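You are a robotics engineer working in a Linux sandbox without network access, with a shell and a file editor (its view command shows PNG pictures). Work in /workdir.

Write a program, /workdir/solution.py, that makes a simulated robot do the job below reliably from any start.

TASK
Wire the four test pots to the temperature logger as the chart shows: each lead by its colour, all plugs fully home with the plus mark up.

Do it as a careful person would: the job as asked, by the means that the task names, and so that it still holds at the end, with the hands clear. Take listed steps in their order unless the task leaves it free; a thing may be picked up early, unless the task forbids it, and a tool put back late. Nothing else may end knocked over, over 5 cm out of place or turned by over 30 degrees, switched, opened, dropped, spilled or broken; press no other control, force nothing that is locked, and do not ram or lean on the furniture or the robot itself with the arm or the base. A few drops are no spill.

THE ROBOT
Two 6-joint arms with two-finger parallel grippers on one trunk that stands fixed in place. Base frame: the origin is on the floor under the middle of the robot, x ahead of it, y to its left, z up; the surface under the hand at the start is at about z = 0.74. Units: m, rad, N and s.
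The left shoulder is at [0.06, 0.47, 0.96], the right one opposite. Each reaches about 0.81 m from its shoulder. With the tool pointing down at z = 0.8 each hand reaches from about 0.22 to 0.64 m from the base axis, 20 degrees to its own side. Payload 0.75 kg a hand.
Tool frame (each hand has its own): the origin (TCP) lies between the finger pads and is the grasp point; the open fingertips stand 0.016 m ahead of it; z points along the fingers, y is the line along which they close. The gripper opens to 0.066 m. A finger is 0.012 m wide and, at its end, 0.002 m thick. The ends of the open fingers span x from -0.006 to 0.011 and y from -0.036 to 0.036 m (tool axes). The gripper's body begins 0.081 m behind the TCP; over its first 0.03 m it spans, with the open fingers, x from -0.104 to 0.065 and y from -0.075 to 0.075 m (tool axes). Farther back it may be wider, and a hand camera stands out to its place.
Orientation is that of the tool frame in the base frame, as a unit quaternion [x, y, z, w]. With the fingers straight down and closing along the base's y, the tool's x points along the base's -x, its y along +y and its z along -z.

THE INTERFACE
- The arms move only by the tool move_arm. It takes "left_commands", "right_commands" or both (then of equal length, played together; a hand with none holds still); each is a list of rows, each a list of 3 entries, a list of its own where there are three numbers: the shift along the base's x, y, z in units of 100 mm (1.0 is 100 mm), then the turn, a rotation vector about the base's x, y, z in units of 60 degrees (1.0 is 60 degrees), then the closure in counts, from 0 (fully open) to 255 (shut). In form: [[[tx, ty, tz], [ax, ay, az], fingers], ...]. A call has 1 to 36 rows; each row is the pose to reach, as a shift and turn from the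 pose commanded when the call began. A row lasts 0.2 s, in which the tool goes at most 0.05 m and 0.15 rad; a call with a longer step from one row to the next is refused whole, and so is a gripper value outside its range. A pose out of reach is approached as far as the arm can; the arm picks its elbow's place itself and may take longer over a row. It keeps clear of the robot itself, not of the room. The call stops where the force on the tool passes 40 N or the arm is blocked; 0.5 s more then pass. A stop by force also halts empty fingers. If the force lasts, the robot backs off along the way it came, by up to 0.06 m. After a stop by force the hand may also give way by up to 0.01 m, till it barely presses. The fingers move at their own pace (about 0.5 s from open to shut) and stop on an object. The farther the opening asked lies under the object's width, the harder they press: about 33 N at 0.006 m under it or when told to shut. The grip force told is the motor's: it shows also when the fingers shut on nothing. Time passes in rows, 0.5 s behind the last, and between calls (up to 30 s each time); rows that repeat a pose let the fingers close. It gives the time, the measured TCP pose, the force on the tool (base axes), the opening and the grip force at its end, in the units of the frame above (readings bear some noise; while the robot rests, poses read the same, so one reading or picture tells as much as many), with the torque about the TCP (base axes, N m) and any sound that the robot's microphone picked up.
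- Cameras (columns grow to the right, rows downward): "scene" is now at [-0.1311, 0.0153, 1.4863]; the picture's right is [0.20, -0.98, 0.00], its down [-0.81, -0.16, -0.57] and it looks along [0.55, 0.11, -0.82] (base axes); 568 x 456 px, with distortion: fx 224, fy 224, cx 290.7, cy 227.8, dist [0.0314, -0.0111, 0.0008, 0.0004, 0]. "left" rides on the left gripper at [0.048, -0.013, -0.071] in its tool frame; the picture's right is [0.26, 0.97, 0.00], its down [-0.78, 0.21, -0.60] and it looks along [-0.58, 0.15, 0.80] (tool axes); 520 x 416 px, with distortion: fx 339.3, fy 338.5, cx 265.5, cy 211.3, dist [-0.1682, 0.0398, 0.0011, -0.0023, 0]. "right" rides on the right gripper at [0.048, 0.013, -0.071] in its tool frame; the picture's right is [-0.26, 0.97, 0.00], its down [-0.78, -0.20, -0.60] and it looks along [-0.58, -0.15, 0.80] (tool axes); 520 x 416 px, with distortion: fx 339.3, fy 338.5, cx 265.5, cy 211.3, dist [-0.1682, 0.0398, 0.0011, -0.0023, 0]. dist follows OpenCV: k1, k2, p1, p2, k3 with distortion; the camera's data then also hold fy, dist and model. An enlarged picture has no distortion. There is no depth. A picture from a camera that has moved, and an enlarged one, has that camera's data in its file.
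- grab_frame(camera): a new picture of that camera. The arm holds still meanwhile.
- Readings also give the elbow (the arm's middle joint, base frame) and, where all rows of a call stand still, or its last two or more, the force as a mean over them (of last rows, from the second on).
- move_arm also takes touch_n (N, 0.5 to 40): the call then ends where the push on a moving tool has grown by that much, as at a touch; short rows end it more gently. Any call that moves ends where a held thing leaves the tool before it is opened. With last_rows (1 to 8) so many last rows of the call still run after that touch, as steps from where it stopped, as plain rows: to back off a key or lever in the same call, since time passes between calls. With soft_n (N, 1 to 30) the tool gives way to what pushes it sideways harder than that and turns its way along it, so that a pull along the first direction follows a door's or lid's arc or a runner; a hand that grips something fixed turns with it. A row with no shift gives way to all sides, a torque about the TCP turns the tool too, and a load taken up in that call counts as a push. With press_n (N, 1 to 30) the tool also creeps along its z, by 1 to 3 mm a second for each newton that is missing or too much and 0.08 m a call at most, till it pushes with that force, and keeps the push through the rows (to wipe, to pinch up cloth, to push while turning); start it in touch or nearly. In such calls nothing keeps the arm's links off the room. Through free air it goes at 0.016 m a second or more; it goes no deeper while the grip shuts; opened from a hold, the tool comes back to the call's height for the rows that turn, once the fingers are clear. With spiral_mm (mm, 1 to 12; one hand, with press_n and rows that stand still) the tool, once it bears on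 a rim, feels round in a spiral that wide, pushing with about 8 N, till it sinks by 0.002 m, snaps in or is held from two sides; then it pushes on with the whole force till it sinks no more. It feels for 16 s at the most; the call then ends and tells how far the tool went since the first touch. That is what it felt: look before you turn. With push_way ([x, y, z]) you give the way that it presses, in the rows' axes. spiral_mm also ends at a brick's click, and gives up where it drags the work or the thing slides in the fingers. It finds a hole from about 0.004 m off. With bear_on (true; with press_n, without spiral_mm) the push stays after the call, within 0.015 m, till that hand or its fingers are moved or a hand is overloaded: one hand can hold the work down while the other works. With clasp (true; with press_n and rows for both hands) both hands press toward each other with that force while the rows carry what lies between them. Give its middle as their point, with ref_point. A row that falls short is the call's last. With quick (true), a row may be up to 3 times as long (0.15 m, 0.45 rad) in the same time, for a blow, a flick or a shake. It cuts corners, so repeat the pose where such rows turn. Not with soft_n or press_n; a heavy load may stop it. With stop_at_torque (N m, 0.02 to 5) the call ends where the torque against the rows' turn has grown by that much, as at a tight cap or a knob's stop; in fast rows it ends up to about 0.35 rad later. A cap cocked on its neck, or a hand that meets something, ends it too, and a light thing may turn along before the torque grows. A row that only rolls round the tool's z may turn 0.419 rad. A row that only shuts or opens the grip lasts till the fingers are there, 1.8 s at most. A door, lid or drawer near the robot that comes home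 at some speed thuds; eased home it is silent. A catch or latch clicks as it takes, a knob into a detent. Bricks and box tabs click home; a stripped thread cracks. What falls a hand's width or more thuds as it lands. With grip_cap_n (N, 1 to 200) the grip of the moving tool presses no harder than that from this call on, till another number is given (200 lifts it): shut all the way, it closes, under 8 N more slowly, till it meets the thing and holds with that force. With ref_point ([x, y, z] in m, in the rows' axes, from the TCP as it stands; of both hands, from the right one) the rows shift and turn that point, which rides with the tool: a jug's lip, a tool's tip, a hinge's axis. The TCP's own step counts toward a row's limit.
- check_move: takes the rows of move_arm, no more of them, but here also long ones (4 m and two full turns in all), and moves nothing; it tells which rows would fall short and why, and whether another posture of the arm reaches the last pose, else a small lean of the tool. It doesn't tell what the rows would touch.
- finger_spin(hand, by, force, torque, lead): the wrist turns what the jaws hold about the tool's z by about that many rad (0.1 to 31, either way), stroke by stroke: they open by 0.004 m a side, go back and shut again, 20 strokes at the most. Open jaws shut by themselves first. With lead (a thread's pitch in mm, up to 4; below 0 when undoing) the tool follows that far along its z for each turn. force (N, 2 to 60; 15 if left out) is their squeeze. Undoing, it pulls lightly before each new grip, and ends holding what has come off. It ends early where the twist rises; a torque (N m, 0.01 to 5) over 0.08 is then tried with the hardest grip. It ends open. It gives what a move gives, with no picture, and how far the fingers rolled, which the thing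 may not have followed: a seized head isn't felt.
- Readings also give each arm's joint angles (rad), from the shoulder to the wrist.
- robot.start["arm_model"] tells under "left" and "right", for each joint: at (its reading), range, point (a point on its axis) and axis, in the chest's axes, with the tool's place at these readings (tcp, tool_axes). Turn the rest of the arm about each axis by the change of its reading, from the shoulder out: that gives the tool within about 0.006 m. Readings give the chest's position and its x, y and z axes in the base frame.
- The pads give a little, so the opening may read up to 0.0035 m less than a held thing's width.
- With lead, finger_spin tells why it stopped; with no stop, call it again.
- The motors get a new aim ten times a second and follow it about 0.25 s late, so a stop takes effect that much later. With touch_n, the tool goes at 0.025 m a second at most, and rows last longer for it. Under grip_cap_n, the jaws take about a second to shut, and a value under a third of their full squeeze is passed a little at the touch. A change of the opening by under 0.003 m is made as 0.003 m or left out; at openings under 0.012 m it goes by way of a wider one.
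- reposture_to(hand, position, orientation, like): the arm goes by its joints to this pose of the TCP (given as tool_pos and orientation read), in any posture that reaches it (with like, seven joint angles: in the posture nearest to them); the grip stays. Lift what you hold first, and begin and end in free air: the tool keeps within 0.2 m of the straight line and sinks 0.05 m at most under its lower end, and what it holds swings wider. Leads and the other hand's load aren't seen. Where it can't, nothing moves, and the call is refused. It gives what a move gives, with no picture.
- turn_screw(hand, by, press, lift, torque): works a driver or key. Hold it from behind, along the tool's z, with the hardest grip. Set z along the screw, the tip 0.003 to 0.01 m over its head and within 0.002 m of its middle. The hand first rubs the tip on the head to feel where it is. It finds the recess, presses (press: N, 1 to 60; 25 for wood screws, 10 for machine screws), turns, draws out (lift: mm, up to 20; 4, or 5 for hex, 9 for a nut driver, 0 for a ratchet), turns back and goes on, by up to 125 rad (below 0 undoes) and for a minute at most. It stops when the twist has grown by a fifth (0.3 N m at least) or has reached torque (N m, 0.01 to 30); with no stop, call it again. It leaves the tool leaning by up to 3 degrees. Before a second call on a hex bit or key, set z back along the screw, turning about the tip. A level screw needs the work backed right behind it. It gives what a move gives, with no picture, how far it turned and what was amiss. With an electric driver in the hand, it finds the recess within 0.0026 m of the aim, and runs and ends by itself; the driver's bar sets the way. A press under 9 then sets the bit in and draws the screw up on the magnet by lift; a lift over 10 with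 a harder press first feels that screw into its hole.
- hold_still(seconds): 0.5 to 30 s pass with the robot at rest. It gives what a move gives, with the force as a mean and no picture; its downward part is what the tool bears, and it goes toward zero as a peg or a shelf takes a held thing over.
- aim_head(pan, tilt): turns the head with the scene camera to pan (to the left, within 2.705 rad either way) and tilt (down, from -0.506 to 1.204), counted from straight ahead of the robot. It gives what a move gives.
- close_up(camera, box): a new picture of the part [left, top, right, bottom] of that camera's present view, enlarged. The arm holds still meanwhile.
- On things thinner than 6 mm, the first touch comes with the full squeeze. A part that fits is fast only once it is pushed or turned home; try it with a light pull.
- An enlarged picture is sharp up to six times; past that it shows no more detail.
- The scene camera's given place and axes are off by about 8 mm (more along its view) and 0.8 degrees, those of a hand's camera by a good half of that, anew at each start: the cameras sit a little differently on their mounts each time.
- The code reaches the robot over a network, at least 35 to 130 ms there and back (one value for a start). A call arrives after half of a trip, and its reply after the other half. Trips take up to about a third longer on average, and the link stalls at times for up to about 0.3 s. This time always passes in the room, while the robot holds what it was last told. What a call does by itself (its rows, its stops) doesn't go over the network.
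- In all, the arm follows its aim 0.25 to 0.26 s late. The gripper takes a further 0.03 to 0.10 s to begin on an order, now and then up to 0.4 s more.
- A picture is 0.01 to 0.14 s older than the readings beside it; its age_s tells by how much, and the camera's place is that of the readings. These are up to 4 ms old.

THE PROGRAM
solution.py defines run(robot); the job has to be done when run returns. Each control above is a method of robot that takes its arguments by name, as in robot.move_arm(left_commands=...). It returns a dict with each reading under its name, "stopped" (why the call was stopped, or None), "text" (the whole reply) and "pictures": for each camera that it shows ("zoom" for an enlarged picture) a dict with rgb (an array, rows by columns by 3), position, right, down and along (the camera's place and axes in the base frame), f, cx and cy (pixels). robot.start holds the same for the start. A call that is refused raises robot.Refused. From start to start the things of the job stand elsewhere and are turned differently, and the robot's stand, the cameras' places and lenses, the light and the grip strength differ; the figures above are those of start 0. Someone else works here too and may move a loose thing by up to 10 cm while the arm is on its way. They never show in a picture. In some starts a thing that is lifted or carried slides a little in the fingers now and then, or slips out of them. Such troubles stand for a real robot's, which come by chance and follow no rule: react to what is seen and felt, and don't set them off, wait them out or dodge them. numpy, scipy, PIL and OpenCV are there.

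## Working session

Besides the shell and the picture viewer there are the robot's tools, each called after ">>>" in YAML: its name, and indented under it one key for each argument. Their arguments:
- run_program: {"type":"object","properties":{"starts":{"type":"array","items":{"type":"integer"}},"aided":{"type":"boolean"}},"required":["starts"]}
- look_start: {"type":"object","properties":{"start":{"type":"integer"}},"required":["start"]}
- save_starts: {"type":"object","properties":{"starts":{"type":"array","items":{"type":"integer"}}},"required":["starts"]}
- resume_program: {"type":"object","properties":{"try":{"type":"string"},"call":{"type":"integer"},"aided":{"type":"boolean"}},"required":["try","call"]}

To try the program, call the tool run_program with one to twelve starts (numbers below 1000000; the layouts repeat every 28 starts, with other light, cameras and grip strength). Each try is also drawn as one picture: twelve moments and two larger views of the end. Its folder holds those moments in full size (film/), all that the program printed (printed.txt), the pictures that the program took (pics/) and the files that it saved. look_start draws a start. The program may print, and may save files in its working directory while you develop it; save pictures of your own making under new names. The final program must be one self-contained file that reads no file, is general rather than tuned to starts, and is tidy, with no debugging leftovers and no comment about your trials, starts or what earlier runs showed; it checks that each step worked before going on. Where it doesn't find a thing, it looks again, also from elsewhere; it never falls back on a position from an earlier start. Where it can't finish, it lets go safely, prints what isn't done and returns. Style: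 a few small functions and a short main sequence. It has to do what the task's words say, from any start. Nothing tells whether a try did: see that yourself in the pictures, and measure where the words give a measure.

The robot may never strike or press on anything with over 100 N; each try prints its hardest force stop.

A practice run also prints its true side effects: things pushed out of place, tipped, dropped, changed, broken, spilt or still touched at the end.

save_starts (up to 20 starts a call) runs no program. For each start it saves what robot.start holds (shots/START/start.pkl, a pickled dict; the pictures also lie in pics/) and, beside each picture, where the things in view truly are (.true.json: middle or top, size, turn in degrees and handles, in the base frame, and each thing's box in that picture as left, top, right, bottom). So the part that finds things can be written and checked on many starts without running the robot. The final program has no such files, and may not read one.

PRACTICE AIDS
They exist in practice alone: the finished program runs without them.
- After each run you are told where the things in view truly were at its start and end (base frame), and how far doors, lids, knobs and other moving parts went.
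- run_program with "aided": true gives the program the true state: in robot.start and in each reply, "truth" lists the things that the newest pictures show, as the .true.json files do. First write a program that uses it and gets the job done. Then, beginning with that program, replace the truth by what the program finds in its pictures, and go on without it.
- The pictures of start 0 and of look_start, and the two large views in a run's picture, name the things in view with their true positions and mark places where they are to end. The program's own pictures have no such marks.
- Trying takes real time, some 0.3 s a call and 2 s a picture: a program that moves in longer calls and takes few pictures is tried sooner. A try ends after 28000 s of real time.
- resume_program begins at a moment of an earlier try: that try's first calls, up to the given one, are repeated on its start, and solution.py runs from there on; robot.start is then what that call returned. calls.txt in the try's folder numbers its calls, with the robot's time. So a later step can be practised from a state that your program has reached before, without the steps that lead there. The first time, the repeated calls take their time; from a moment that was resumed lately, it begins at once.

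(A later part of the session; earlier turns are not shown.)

>>> run_program:
  starts: [620,618,621,624,627,630,633,636,639,644,648]

```text
start 620: the program ran to its end; ended at 756 s after 552 calls; force stops 0; side effects: none; picture: runs/052_start620/film.png
truly, at the start (base frame, m): yellow lead middle [0.353, 0.098, 0.743]; yellow plug middle [0.462, 0.12, 0.746], turned -97.0 degrees; yellow plug middle [0.454, 0.05, 0.746], turned -98.0 degrees; green lead middle [0.261, -0.271, 0.742]; green plug middle [0.362, -0.223, 0.746], turned -83.0 degrees; green plug middle [0.37, -0.293, 0.746], turned -83.0 degrees; orange lead middle [0.248, 0.368, 0.742]; orange plug middle [0.359, 0.37, 0.746], turned -107.0 degrees; orange plug middle [0.339, 0.303, 0.746], turned -107.0 degrees; purple lead middle [0.328, -0.051, 0.743]; purple plug middle [0.439, -0.038, 0.746], turned -101.0 degrees; purple plug middle [0.426, -0.106, 0.746], turned -101.0 degrees
truly, at the end (base frame, m): yellow lead middle [0.42, 0.17, 0.754]; yellow plug middle [0.512, 0.34, 0.78], turned -90.0 degrees; yellow plug middle [0.512, 0.005, 0.78], turned -91.0 degrees; green lead middle [0.405, 0.162, 0.755]; green plug middle [0.512, 0.225, 0.78], turned -89.0 degrees; green plug middle [0.511, 0.105, 0.78], turned -90.0 degrees; orange lead middle [0.405, -0.105, 0.756]; orange plug middle [0.512, -0.045, 0.78], turned -90.0 degrees; orange plug middle [0.512, -0.165, 0.78], turned -90.0 degrees; purple lead middle [0.42, -0.111, 0.754]; purple plug middle [0.512, 0.055, 0.78], turned -90.0 degrees; purple plug middle [0.512, -0.28, 0.78], turned -90.0 degrees
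trying again: the socket's holes are not in view
trying again: the socket's holes are not in view
all eight plugs are home

start 618: the program ran to its end; ended at 882 s after 664 calls; force stops 0; side effects: none; picture: runs/052_start618/film.png
truly, at the start (base frame, m): yellow lead middle [0.321, 0.152, 0.742]; yellow plug middle [0.424, 0.196, 0.746], turned -85.0 degrees; yellow plug middle [0.43, 0.126, 0.746], turned -85.0 degrees; green lead middle [0.301, -0.284, 0.743]; green plug middle [0.413, -0.288, 0.746], turned -110.0 degrees; green plug middle [0.389, -0.353, 0.746], turned -110.0 degrees; orange lead middle [0.254, 0.356, 0.742]; orange plug middle [0.365, 0.351, 0.746], turned -111.0 degrees; orange plug middle [0.34, 0.285, 0.746], turned -111.0 degrees; purple lead middle [0.343, -0.147, 0.743]; purple plug middle [0.432, -0.079, 0.746], turned -72.0 degrees; purple plug middle [0.454, -0.146, 0.746], turned -72.0 degrees
truly, at the end (base frame, m): yellow lead middle [0.42, 0.172, 0.754]; yellow plug middle [0.512, 0.34, 0.78], turned -90.0 degrees; yellow plug middle [0.512, 0.005, 0.78], turned -90.0 degrees; green lead middle [0.405, 0.164, 0.755]; green plug middle [0.512, 0.225, 0.78], turned -90.0 degrees; green plug middle [0.512, 0.106, 0.78], turned -91.0 degrees; orange lead middle [0.404, -0.105, 0.756]; orange plug middle [0.512, -0.045, 0.78], turned -90.0 degrees; orange plug middle [0.512, -0.165, 0.78], turned -90.0 degrees; purple lead middle [0.42, -0.11, 0.754]; purple plug middle [0.512, 0.055, 0.78], turned -90.0 degrees; purple plug middle [0.512, -0.28, 0.78], turned -90.0 degrees
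all eight plugs are home

start 621: the program ran to its end; ended at 785 s after 597 calls; force stops 0; side effects: none; picture: runs/052_start621/film.png
truly, at the start (base frame, m): yellow lead middle [0.345, 0.069, 0.744]; yellow plug middle [0.455, 0.091, 0.746], turned -99.0 degrees; yellow plug middle [0.444, 0.02, 0.746], turned -94.0 degrees; green lead middle [0.292, -0.332, 0.742]; green plug middle [0.393, -0.285, 0.746], turned -84.0 degrees; green plug middle [0.401, -0.354, 0.746], turned -84.0 degrees; orange lead middle [0.318, 0.273, 0.742]; orange plug middle [0.426, 0.303, 0.746], turned -92.0 degrees; orange plug middle [0.423, 0.233, 0.746], turned -92.0 degrees; purple lead middle [0.287, -0.051, 0.742]; purple plug middle [0.399, -0.069, 0.746], turned -117.0 degrees; purple plug middle [0.367, -0.131, 0.746], turned -116.0 degrees
truly, at the end (base frame, m): yellow lead middle [0.42, 0.175, 0.754]; yellow plug middle [0.512, 0.34, 0.78], turned -90.0 degrees; yellow plug middle [0.512, 0.005, 0.78], turned -90.0 degrees; green lead middle [0.405, 0.167, 0.755]; green plug middle [0.512, 0.225, 0.78], turned -90.0 degrees; green plug middle [0.512, 0.105, 0.78], turned -90.0 degrees; orange lead middle [0.405, -0.105, 0.756]; orange plug middle [0.512, -0.045, 0.78], turned -90.0 degrees; orange plug middle [0.512, -0.165, 0.78], turned -90.0 degrees; purple lead middle [0.419, -0.111, 0.754]; purple plug middle [0.512, 0.055, 0.78], turned -88.0 degrees; purple plug middle [0.512, -0.28, 0.78], turned -91.0 degrees
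all eight plugs are home

start 624: the program ran to its end; ended at 886 s after 681 calls; force stops 0; side effects: none; picture: runs/052_start624/film.png
truly, at the start (base frame, m): yellow lead middle [0.335, 0.161, 0.742]; yellow plug middle [0.445, 0.186, 0.746], turned -97.0 degrees; yellow plug middle [0.436, 0.116, 0.746], turned -97.0 degrees; green lead middle [0.372, -0.164, 0.742]; green plug middle [0.478, -0.196, 0.746], turned -125.0 degrees; green plug middle [0.438, -0.253, 0.746], turned -125.0 degrees; orange lead middle [0.257, 0.318, 0.742]; orange plug middle [0.365, 0.346, 0.746], turned -94.0 degrees; orange plug middle [0.361, 0.276, 0.746], turned -94.0 degrees; purple lead middle [0.301, -0.005, 0.743]; purple plug middle [0.406, 0.037, 0.746], turned -86.0 degrees; purple plug middle [0.409, -0.033, 0.746], turned -88.0 degrees
truly, at the end (base frame, m): yellow lead middle [0.42, 0.171, 0.754]; yellow plug middle [0.511, 0.341, 0.78], turned -91.0 degrees; yellow plug middle [0.512, 0.006, 0.78], turned -90.0 degrees; green lead middle [0.405, 0.164, 0.755]; green plug middle [0.512, 0.226, 0.78], turned -91.0 degrees; green plug middle [0.512, 0.106, 0.78], turned -90.0 degrees; orange lead middle [0.405, -0.106, 0.756]; orange plug middle [0.512, -0.045, 0.78], turned -90.0 degrees; orange plug middle [0.512, -0.165, 0.78], turned -89.0 degrees; purple lead middle [0.42, -0.11, 0.754]; purple plug middle [0.512, 0.055, 0.78], turned -90.0 degrees; purple plug middle [0.512, -0.28, 0.78], turned -90.0 degrees
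all eight plugs are home

start 627: the program ran to its end; ended at 186 s after 106 calls; force stops 0; side effects: none; picture: runs/052_start627/film.png
truly, at the start (base frame, m): yellow lead middle [0.331, 0.1, 0.745]; yellow plug middle [0.449, 0.112, 0.746], turned -99.0 degrees; yellow plug middle [0.424, 0.044, 0.747], turned -103.0 degrees; green lead middle [0.333, -0.26, 0.742]; green plug middle [0.4, -0.171, 0.746], turned -55.0 degrees; green plug middle [0.44, -0.228, 0.746], turned -55.0 degrees; orange lead middle [0.316, 0.235, 0.742]; orange plug middle [0.405, 0.304, 0.746], turned -71.0 degrees; orange plug middle [0.429, 0.238, 0.746], turned -70.0 degrees; purple lead middle [0.35, -0.047, 0.742]; purple plug middle [0.452, -0.004, 0.746], turned -87.0 degrees; purple plug middle [0.458, -0.074, 0.746], turned -85.0 degrees
truly, at the end (base frame, m): yellow lead middle [0.253, 0.07, 0.743]; yellow plug middle [0.294, 0.101, 0.746], turned -90.0 degrees; yellow plug middle [0.423, 0.044, 0.746], turned -103.0 degrees; green lead middle [0.333, -0.26, 0.742]; green plug middle [0.4, -0.171, 0.746], turned -55.0 degrees; green plug middle [0.44, -0.228, 0.746], turned -55.0 degrees; orange lead middle [0.199, 0.328, 0.725]; orange plug middle [0.345, 0.45, 0.746], turned -45.0 degrees; orange plug middle [0.253, 0.199, 0.746], turned -128.0 degrees; purple lead middle [0.35, -0.047, 0.742]; purple plug middle [0.452, -0.004, 0.746], turned -87.0 degrees; purple plug middle [0.458, -0.074, 0.746], turned -85.0 degrees
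not done: no plug is home in CH 1, CH 2, CH 3, CH 4, pot 1, pot 2, pot 3, pot 4

start 630: the program ran to its end; ended at 837 s after 662 calls; force stops 0; side effects: none; picture: runs/052_start630/film.png
truly, at the start (base frame, m): yellow lead middle [0.297, 0.155, 0.744]; yellow plug middle [0.403, 0.188, 0.746], turned -91.0 degrees; yellow plug middle [0.402, 0.119, 0.747], turned -92.0 degrees; green lead middle [0.317, -0.308, 0.742]; green plug middle [0.42, -0.265, 0.746], turned -86.0 degrees; green plug middle [0.425, -0.335, 0.746], turned -86.0 degrees; orange lead middle [0.367, 0.494, 0.742]; orange plug middle [0.475, 0.465, 0.746], turned -123.0 degrees; orange plug middle [0.437, 0.407, 0.746], turned -123.0 degrees; purple lead middle [0.324, 0.007, 0.742]; purple plug middle [0.433, 0.03, 0.746], turned -96.0 degrees; purple plug middle [0.426, -0.039, 0.746], turned -96.0 degrees
truly, at the end (base frame, m): yellow lead middle [0.419, 0.176, 0.754]; yellow plug middle [0.512, 0.34, 0.78], turned -91.0 degrees; yellow plug middle [0.512, 0.006, 0.78], turned -91.0 degrees; green lead middle [0.404, 0.167, 0.755]; green plug middle [0.512, 0.225, 0.78], turned -91.0 degrees; green plug middle [0.512, 0.105, 0.78], turned -91.0 degrees; orange lead middle [0.404, -0.105, 0.755]; orange plug middle [0.512, -0.045, 0.78], turned -90.0 degrees; orange plug middle [0.512, -0.165, 0.78], turned -90.0 degrees; purple lead middle [0.42, -0.11, 0.753]; purple plug middle [0.512, 0.056, 0.78], turned -91.0 degrees; purple plug middle [0.512, -0.28, 0.78], turned -90.0 degrees
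all eight plugs are home

start 633: the program ran to its end; ended at 906 s after 640 calls; force stops 0; side effects: none; picture: runs/052_start633/film.png
truly, at the start (base frame, m): yellow lead middle [0.338, 0.21, 0.743]; yellow plug middle [0.403, 0.3, 0.746], turned -54.0 degrees; yellow plug middle [0.444, 0.243, 0.746], turned -54.0 degrees; green lead middle [0.355, -0.249, 0.742]; green plug middle [0.465, -0.228, 0.746], turned -98.0 degrees; green plug middle [0.455, -0.298, 0.746], turned -98.0 degrees; orange lead middle [0.313, 0.431, 0.742]; orange plug middle [0.424, 0.436, 0.746], turned -106.0 degrees; orange plug middle [0.405, 0.369, 0.746], turned -106.0 degrees; purple lead middle [0.364, 0.142, 0.743]; purple plug middle [0.474, 0.13, 0.746], turned -115.0 degrees; purple plug middle [0.445, 0.066, 0.746], turned -115.0 degrees
truly, at the end (base frame, m): yellow lead middle [0.42, 0.22, 0.754]; yellow plug middle [0.512, 0.39, 0.78], turned -90.0 degrees; yellow plug middle [0.512, 0.055, 0.78], turned -90.0 degrees; green lead middle [0.405, 0.213, 0.755]; green plug middle [0.512, 0.275, 0.78], turned -91.0 degrees; green plug middle [0.512, 0.155, 0.78], turned -90.0 degrees; orange lead middle [0.404, -0.053, 0.755]; orange plug middle [0.512, 0.006, 0.78], turned -92.0 degrees; orange plug middle [0.512, -0.115, 0.78], turned -90.0 degrees; purple lead middle [0.42, -0.06, 0.754]; purple plug middle [0.512, 0.105, 0.78], turned -91.0 degrees; purple plug middle [0.512, -0.23, 0.78], turned -90.0 degrees
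all eight plugs are home

start 636: the program ran to its end; ended at 817 s after 591 calls; force stops 0; side effects: none; picture: runs/052_start636/film.png
truly, at the start (base frame, m): yellow lead middle [0.346, 0.195, 0.742]; yellow plug middle [0.454, 0.17, 0.746], turned -122.0 degrees; yellow plug middle [0.417, 0.11, 0.746], turned -122.0 degrees; green lead middle [0.299, -0.244, 0.744]; green plug middle [0.408, -0.269, 0.747], turned -122.0 degrees; green plug middle [0.371, -0.328, 0.746], turned -121.0 degrees; orange lead middle [0.28, 0.354, 0.742]; orange plug middle [0.391, 0.368, 0.746], turned -101.0 degrees; orange plug middle [0.377, 0.3, 0.746], turned -101.0 degrees; purple lead middle [0.369, -0.126, 0.742]; purple plug middle [0.479, -0.107, 0.746], turned -98.0 degrees; purple plug middle [0.469, -0.177, 0.746], turned -98.0 degrees
truly, at the end (base frame, m): yellow lead middle [0.42, 0.172, 0.754]; yellow plug middle [0.512, 0.34, 0.78], turned -91.0 degrees; yellow plug middle [0.512, 0.005, 0.78], turned -91.0 degrees; green lead middle [0.405, 0.165, 0.755]; green plug middle [0.512, 0.225, 0.78], turned -90.0 degrees; green plug middle [0.512, 0.105, 0.78], turned -90.0 degrees; orange lead middle [0.404, -0.105, 0.756]; orange plug middle [0.512, -0.045, 0.78], turned -90.0 degrees; orange plug middle [0.512, -0.165, 0.78], turned -90.0 degrees; purple lead middle [0.421, -0.109, 0.754]; purple plug middle [0.512, 0.055, 0.78], turned -91.0 degrees; purple plug middle [0.512, -0.28, 0.78], turned -90.0 degrees
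all eight plugs are home

start 639: the program ran to its end; ended at 833 s after 616 calls; force stops 0; side effects: none; picture: runs/052_start639/film.png
truly, at the start (base frame, m): yellow lead middle [0.341, 0.173, 0.742]; yellow plug middle [0.452, 0.169, 0.746], turned -111.0 degrees; yellow plug middle [0.428, 0.103, 0.746], turned -111.0 degrees; green lead middle [0.316, -0.211, 0.742]; green plug middle [0.427, -0.214, 0.746], turned -110.0 degrees; green plug middle [0.403, -0.28, 0.746], turned -110.0 degrees; orange lead middle [0.366, 0.437, 0.742]; orange plug middle [0.477, 0.454, 0.746], turned -99.0 degrees; orange plug middle [0.465, 0.385, 0.746], turned -99.0 degrees; purple lead middle [0.338, 0.006, 0.743]; purple plug middle [0.444, 0.037, 0.746], turned -92.0 degrees; purple plug middle [0.442, -0.033, 0.746], turned -92.0 degrees
truly, at the end (base frame, m): yellow lead middle [0.42, 0.177, 0.754]; yellow plug middle [0.512, 0.341, 0.78], turned -91.0 degrees; yellow plug middle [0.512, 0.006, 0.78], turned -91.0 degrees; green lead middle [0.405, 0.167, 0.755]; green plug middle [0.512, 0.225, 0.78], turned -90.0 degrees; green plug middle [0.512, 0.105, 0.78], turned -90.0 degrees; orange lead middle [0.404, -0.105, 0.756]; orange plug middle [0.512, -0.045, 0.78], turned -90.0 degrees; orange plug middle [0.512, -0.165, 0.78], turned -90.0 degrees; purple lead middle [0.42, -0.11, 0.754]; purple plug middle [0.512, 0.056, 0.78], turned -91.0 degrees; purple plug middle [0.512, -0.28, 0.78], turned -90.0 degrees
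all eight plugs are home

start 644: the program ran to its end; ended at 860 s after 651 calls; force stops 1, the hardest at 40 N; side effects: none; picture: runs/052_start644/film.png
truly, at the start (base frame, m): yellow lead middle [0.346, 0.286, 0.742]; yellow plug middle [0.456, 0.306, 0.746], turned -98.0 degrees; yellow plug middle [0.446, 0.237, 0.746], turned -98.0 degrees; green lead middle [0.266, -0.255, 0.742]; green plug middle [0.352, -0.184, 0.746], turned -69.0 degrees; green plug middle [0.378, -0.249, 0.746], turned -69.0 degrees; orange lead middle [0.263, 0.395, 0.743]; orange plug middle [0.344, 0.465, 0.746], turned -60.0 degrees; orange plug middle [0.355, 0.433, 0.746], turned -52.0 degrees; purple lead middle [0.365, 0.081, 0.742]; purple plug middle [0.476, 0.094, 0.746], turned -102.0 degrees; purple plug middle [0.462, 0.026, 0.746], turned -102.0 degrees
truly, at the end (base frame, m): yellow lead middle [0.42, 0.221, 0.754]; yellow plug middle [0.512, 0.39, 0.78], turned -91.0 degrees; yellow plug middle [0.512, 0.055, 0.78], turned -90.0 degrees; green lead middle [0.405, 0.214, 0.755]; green plug middle [0.512, 0.276, 0.78], turned -91.0 degrees; green plug middle [0.512, 0.155, 0.78], turned -90.0 degrees; orange lead middle [0.405, -0.051, 0.756]; orange plug middle [0.512, 0.006, 0.78], turned -91.0 degrees; orange plug middle [0.512, -0.116, 0.78], turned -89.0 degrees; purple lead middle [0.42, -0.059, 0.754]; purple plug middle [0.512, 0.105, 0.78], turned -90.0 degrees; purple plug middle [0.512, -0.23, 0.78], turned -90.0 degrees
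trying again: the yellow plug sits badly in the fingers
all eight plugs are home

start 648: the program ran to its end; ended at 721 s after 526 calls; force stops 0; side effects: none; picture: runs/052_start648/film.png
truly, at the start (base frame, m): yellow lead middle [0.353, 0.098, 0.743]; yellow plug middle [0.462, 0.12, 0.746], turned -97.0 degrees; yellow plug middle [0.454, 0.05, 0.746], turned -98.0 degrees; green lead middle [0.261, -0.271, 0.742]; green plug middle [0.362, -0.223, 0.746], turned -83.0 degrees; green plug middle [0.37, -0.293, 0.746], turned -83.0 degrees; orange lead middle [0.248, 0.368, 0.742]; orange plug middle [0.359, 0.37, 0.746], turned -107.0 degrees; orange plug middle [0.339, 0.303, 0.746], turned -107.0 degrees; purple lead middle [0.328, -0.051, 0.743]; purple plug middle [0.439, -0.038, 0.746], turned -101.0 degrees; purple plug middle [0.426, -0.106, 0.746], turned -101.0 degrees
truly, at the end (base frame, m): yellow lead middle [0.419, 0.17, 0.754]; yellow plug middle [0.512, 0.34, 0.78], turned -90.0 degrees; yellow plug middle [0.511, 0.005, 0.78], turned -91.0 degrees; green lead middle [0.405, 0.166, 0.755]; green plug middle [0.511, 0.225, 0.78], turned -90.0 degrees; green plug middle [0.512, 0.105, 0.78], turned -90.0 degrees; orange lead middle [0.405, -0.106, 0.756]; orange plug middle [0.512, -0.045, 0.78], turned -90.0 degrees; orange plug middle [0.512, -0.165, 0.78], turned -90.0 degrees; purple lead middle [0.419, -0.11, 0.754]; purple plug middle [0.512, 0.055, 0.78], turned -90.0 degrees; purple plug middle [0.512, -0.279, 0.78], turned -92.0 degrees
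all eight plugs are home
```

```bash
cd /workdir && cmp solution.py core_u.py && echo same; tail -14 runs/052_start627/calls.txt | tr '\n' ';'; sed -n '/^class Planner/,/^def size_up/p' solution.py | sed -n '1,175p'; python -c "
import cv2,glob,numpy as np
fs=sorted(glob.glob('runs/052_start627/pics/*_zoom.png'))[-6:]
cv2.imwrite('v/a.png',np.vstack([np.hstack([cv2.resize(cv2.imread(f),(568,456)) for f in r]) for r in (fs[:3],fs[3:])]))"
```

```text
same
93 168.2 s close_up;94 173.8 s move_arm;95 174.6 s move_arm;96 175.3 s move_arm;97 176.1 s move_arm;98 176.8 s move_arm;99 177.8 s move_arm;100 178.7 s move_arm;101 179.7 s move_arm;102 182.1 s move_arm;103 185.6 s move_arm;104 185.7 s close_up;105 185.7 s close_up;106 185.8 s close_up;class Planner:
    """Chooses the moves, so that no lead is hooked round another or laid onto a loose plug."""

    def __init__(self, arms, bench, leads):
        self.arms, self.bench, self.leads = arms, bench, leads
        widths = np.array([ROW[lead.names[0]] - ROW[lead.names[1]] for lead in self.leads])
        self.under = widths[:, None] < widths - 0.05
        self.spots = [frame((x, y + 0.02 * (line % 2), TABLE + BODY[2] / 2)) for y in np.arange(-0.44, 0.56, 0.04)
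                      for line, x in enumerate(np.arange(bench.row[0, 3] - 0.08, 0.28, -0.045))]
        self.spot_strains = [self.strains(spot) for spot in self.spots]
        self.used = np.zeros((4, 2, 16 + len(self.spots)))

    def survey(self):
        for gaze in GAZES:
            self.bench.survey(gaze)
            if all([lead.find(self.bench) for lead in self.leads]):
                break

    def strains(self, plug):
        """For a plug as it is and at each of the TURNS, and for each arm and tilt: how awkward it is to hold it."""
        at_socket = plug[2, 3] > TABLE + SOCKET_HEIGHT / 2
        poses = [plug] + [frame(apply(plug, MIDDLE), (0, 0, turn)) @ frame(-MIDDLE) for turn in TURNS]
        strains = [[[arm.strain(arm.shift @ tool) + self.bench.clash(tool) / MM for tool in tools] for arm in self.arms]
                   for tools in ([pose @ grasp(tilt) for tilt in TILTS] for pose in poses)]
        return np.where(at_socket & (abs(TILTS / DEG - 29) > 8), np.inf, strains + ((TILTS / DEG - 26) / 12) ** 2)

    def layers(self):
        """Notes which lead lies under which; gives for each place the leads from which a plug there can be unhooked."""
        bench, lifters = self.bench, np.zeros((16 + len(self.spots), 4), bool)
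        for (a, lead), (b, other) in itertools.permutations(enumerate(self.leads), 2):
            lower = lead.meets(other, (bench.tints[other.colour] > 0.7) & ~bench.hidden)
            upper = other.meets(lead, (bench.tints[lead.colour] > 0.7) & ~bench.hidden)[:, ::-1]
            self.under[a, b] = len(lower) or self.under[a, b] and len(lead.meets(other, bench.hidden))
            outer_lower, outer_upper = (abs(places - 0.5).sum(1) for places in (lower, upper))
            if len(upper) and outer_upper.max() > outer_lower.max(initial=0) - 0.03:
                lifters[8 + 2 * a + (upper[outer_upper.argmax(), 0] > 0.5), b] = True
        return lifters

    def next_move(self):
        """The first move of the best plan, or None if there is nothing more that can be done."""
        poses = [pose for lead in self.leads for pose in lead.goals]
        poses += [pose for lead in self.leads for pose in lead.ends]
        strains = np.array([self.strains(pose) for pose in poses] + self.spot_strains)
        failures = np.vstack([lead.failures for lead in self.leads])
        strains[8:16, 0] += 2 * failures + 2 * failures.sum(2, keepdims=True) + failures.sum((1, 2), keepdims=True)
        model = Model(self.leads, poses + self.spots, strains, self.layers())
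        plan = best_plan(model, self.under, self.used)
        if len(plan) == 0 or failures.sum() > 8:
            return None
        index, end, to = plan[0]
        was = model.start[index, end]
        self.used[index, end, to] += to > 7
        side, tilt = np.unravel_index((strains[was, 0] + strains[to, 0]).argmin(), failures.shape[1:])
        room = np.delete(model.shapes.room[model.now, was], index).min()
        hemmed_in = room < 0.024 or model.apart[tuple(model.start[index])] < 0.035
        under = model.move(model.start[None], self.under[None], index, end, np.array([to]))[2][0]
        return Move(self.leads[index], end, self.spots[to - 16] if to > 7 else None, side, tilt, hemmed_in, under)


# ---------------------------------------------------------------- the job

def move_plug(arm, bench, move):
    """Takes one end of a lead to a spot on the table or, without one, into its socket."""
    lead, end = move.lead, move.end
    pick(arm, arm.shift @ lead.ends[end], lead.colour, TILTS[move.tilt], move.hemmed_in)
    if end in lead.stuck:
        draw_out(arm, arm.pose @ arm.held)
    if move.spot is None:
        plug_in(arm, bench, lead.colour, lead.names[end])
        lead.home.add(end)
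    else:
        put_down(arm, arm.shift @ move.spot, arm.shift @ bench.row)


def size_up(robot, arms):
```

View /workdir/v/a.png

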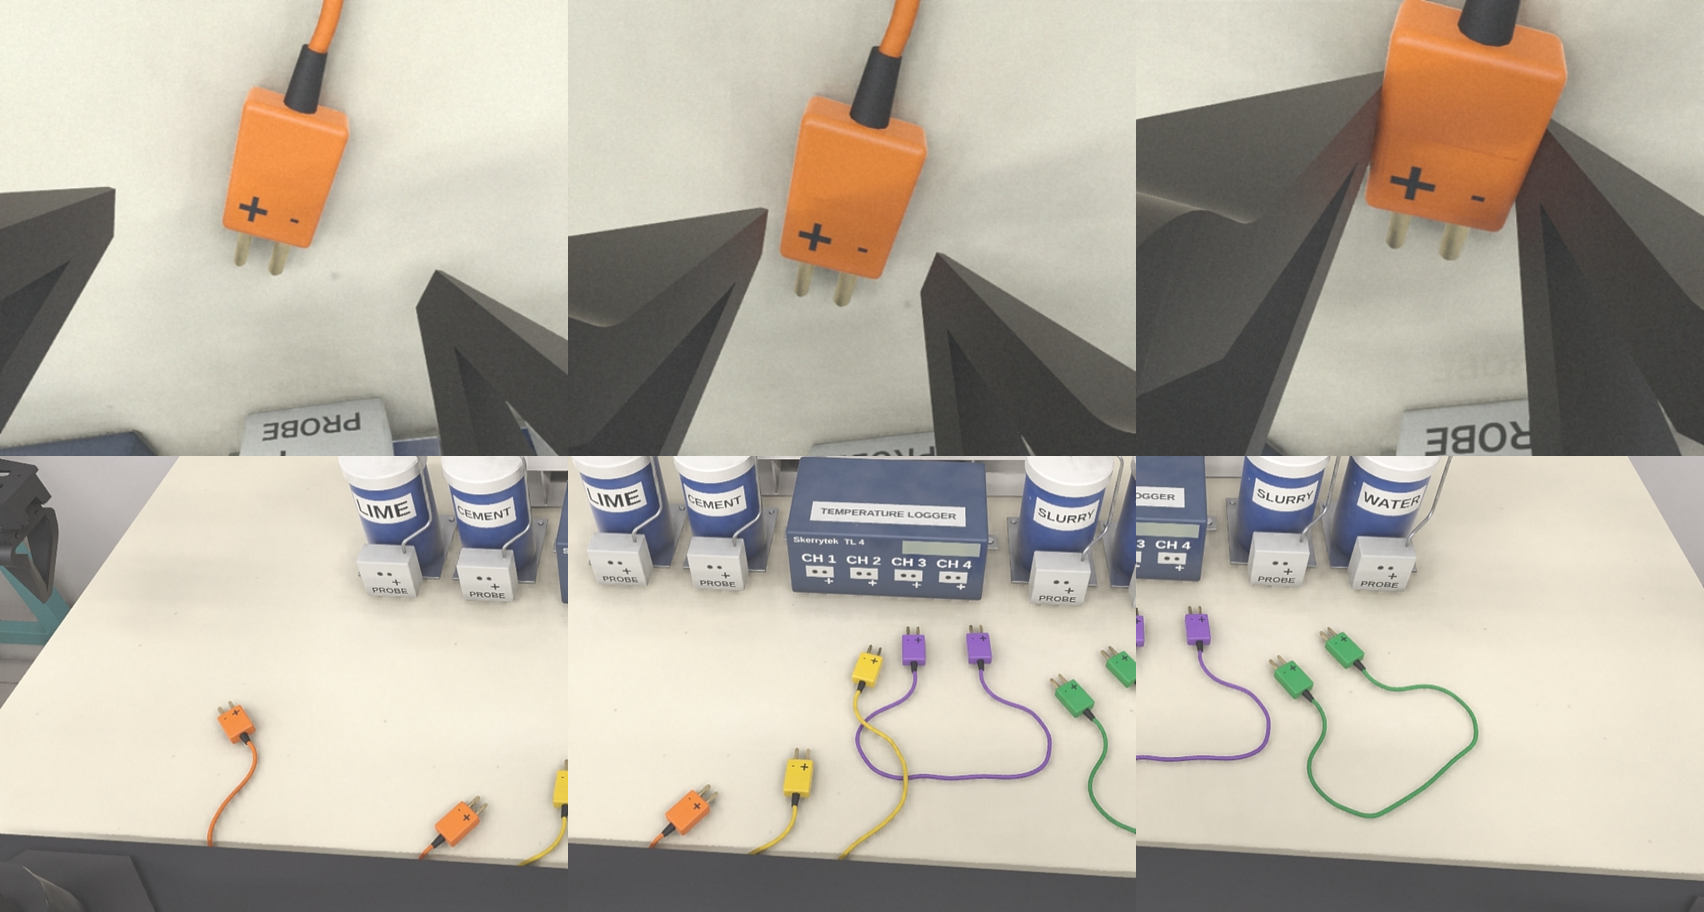

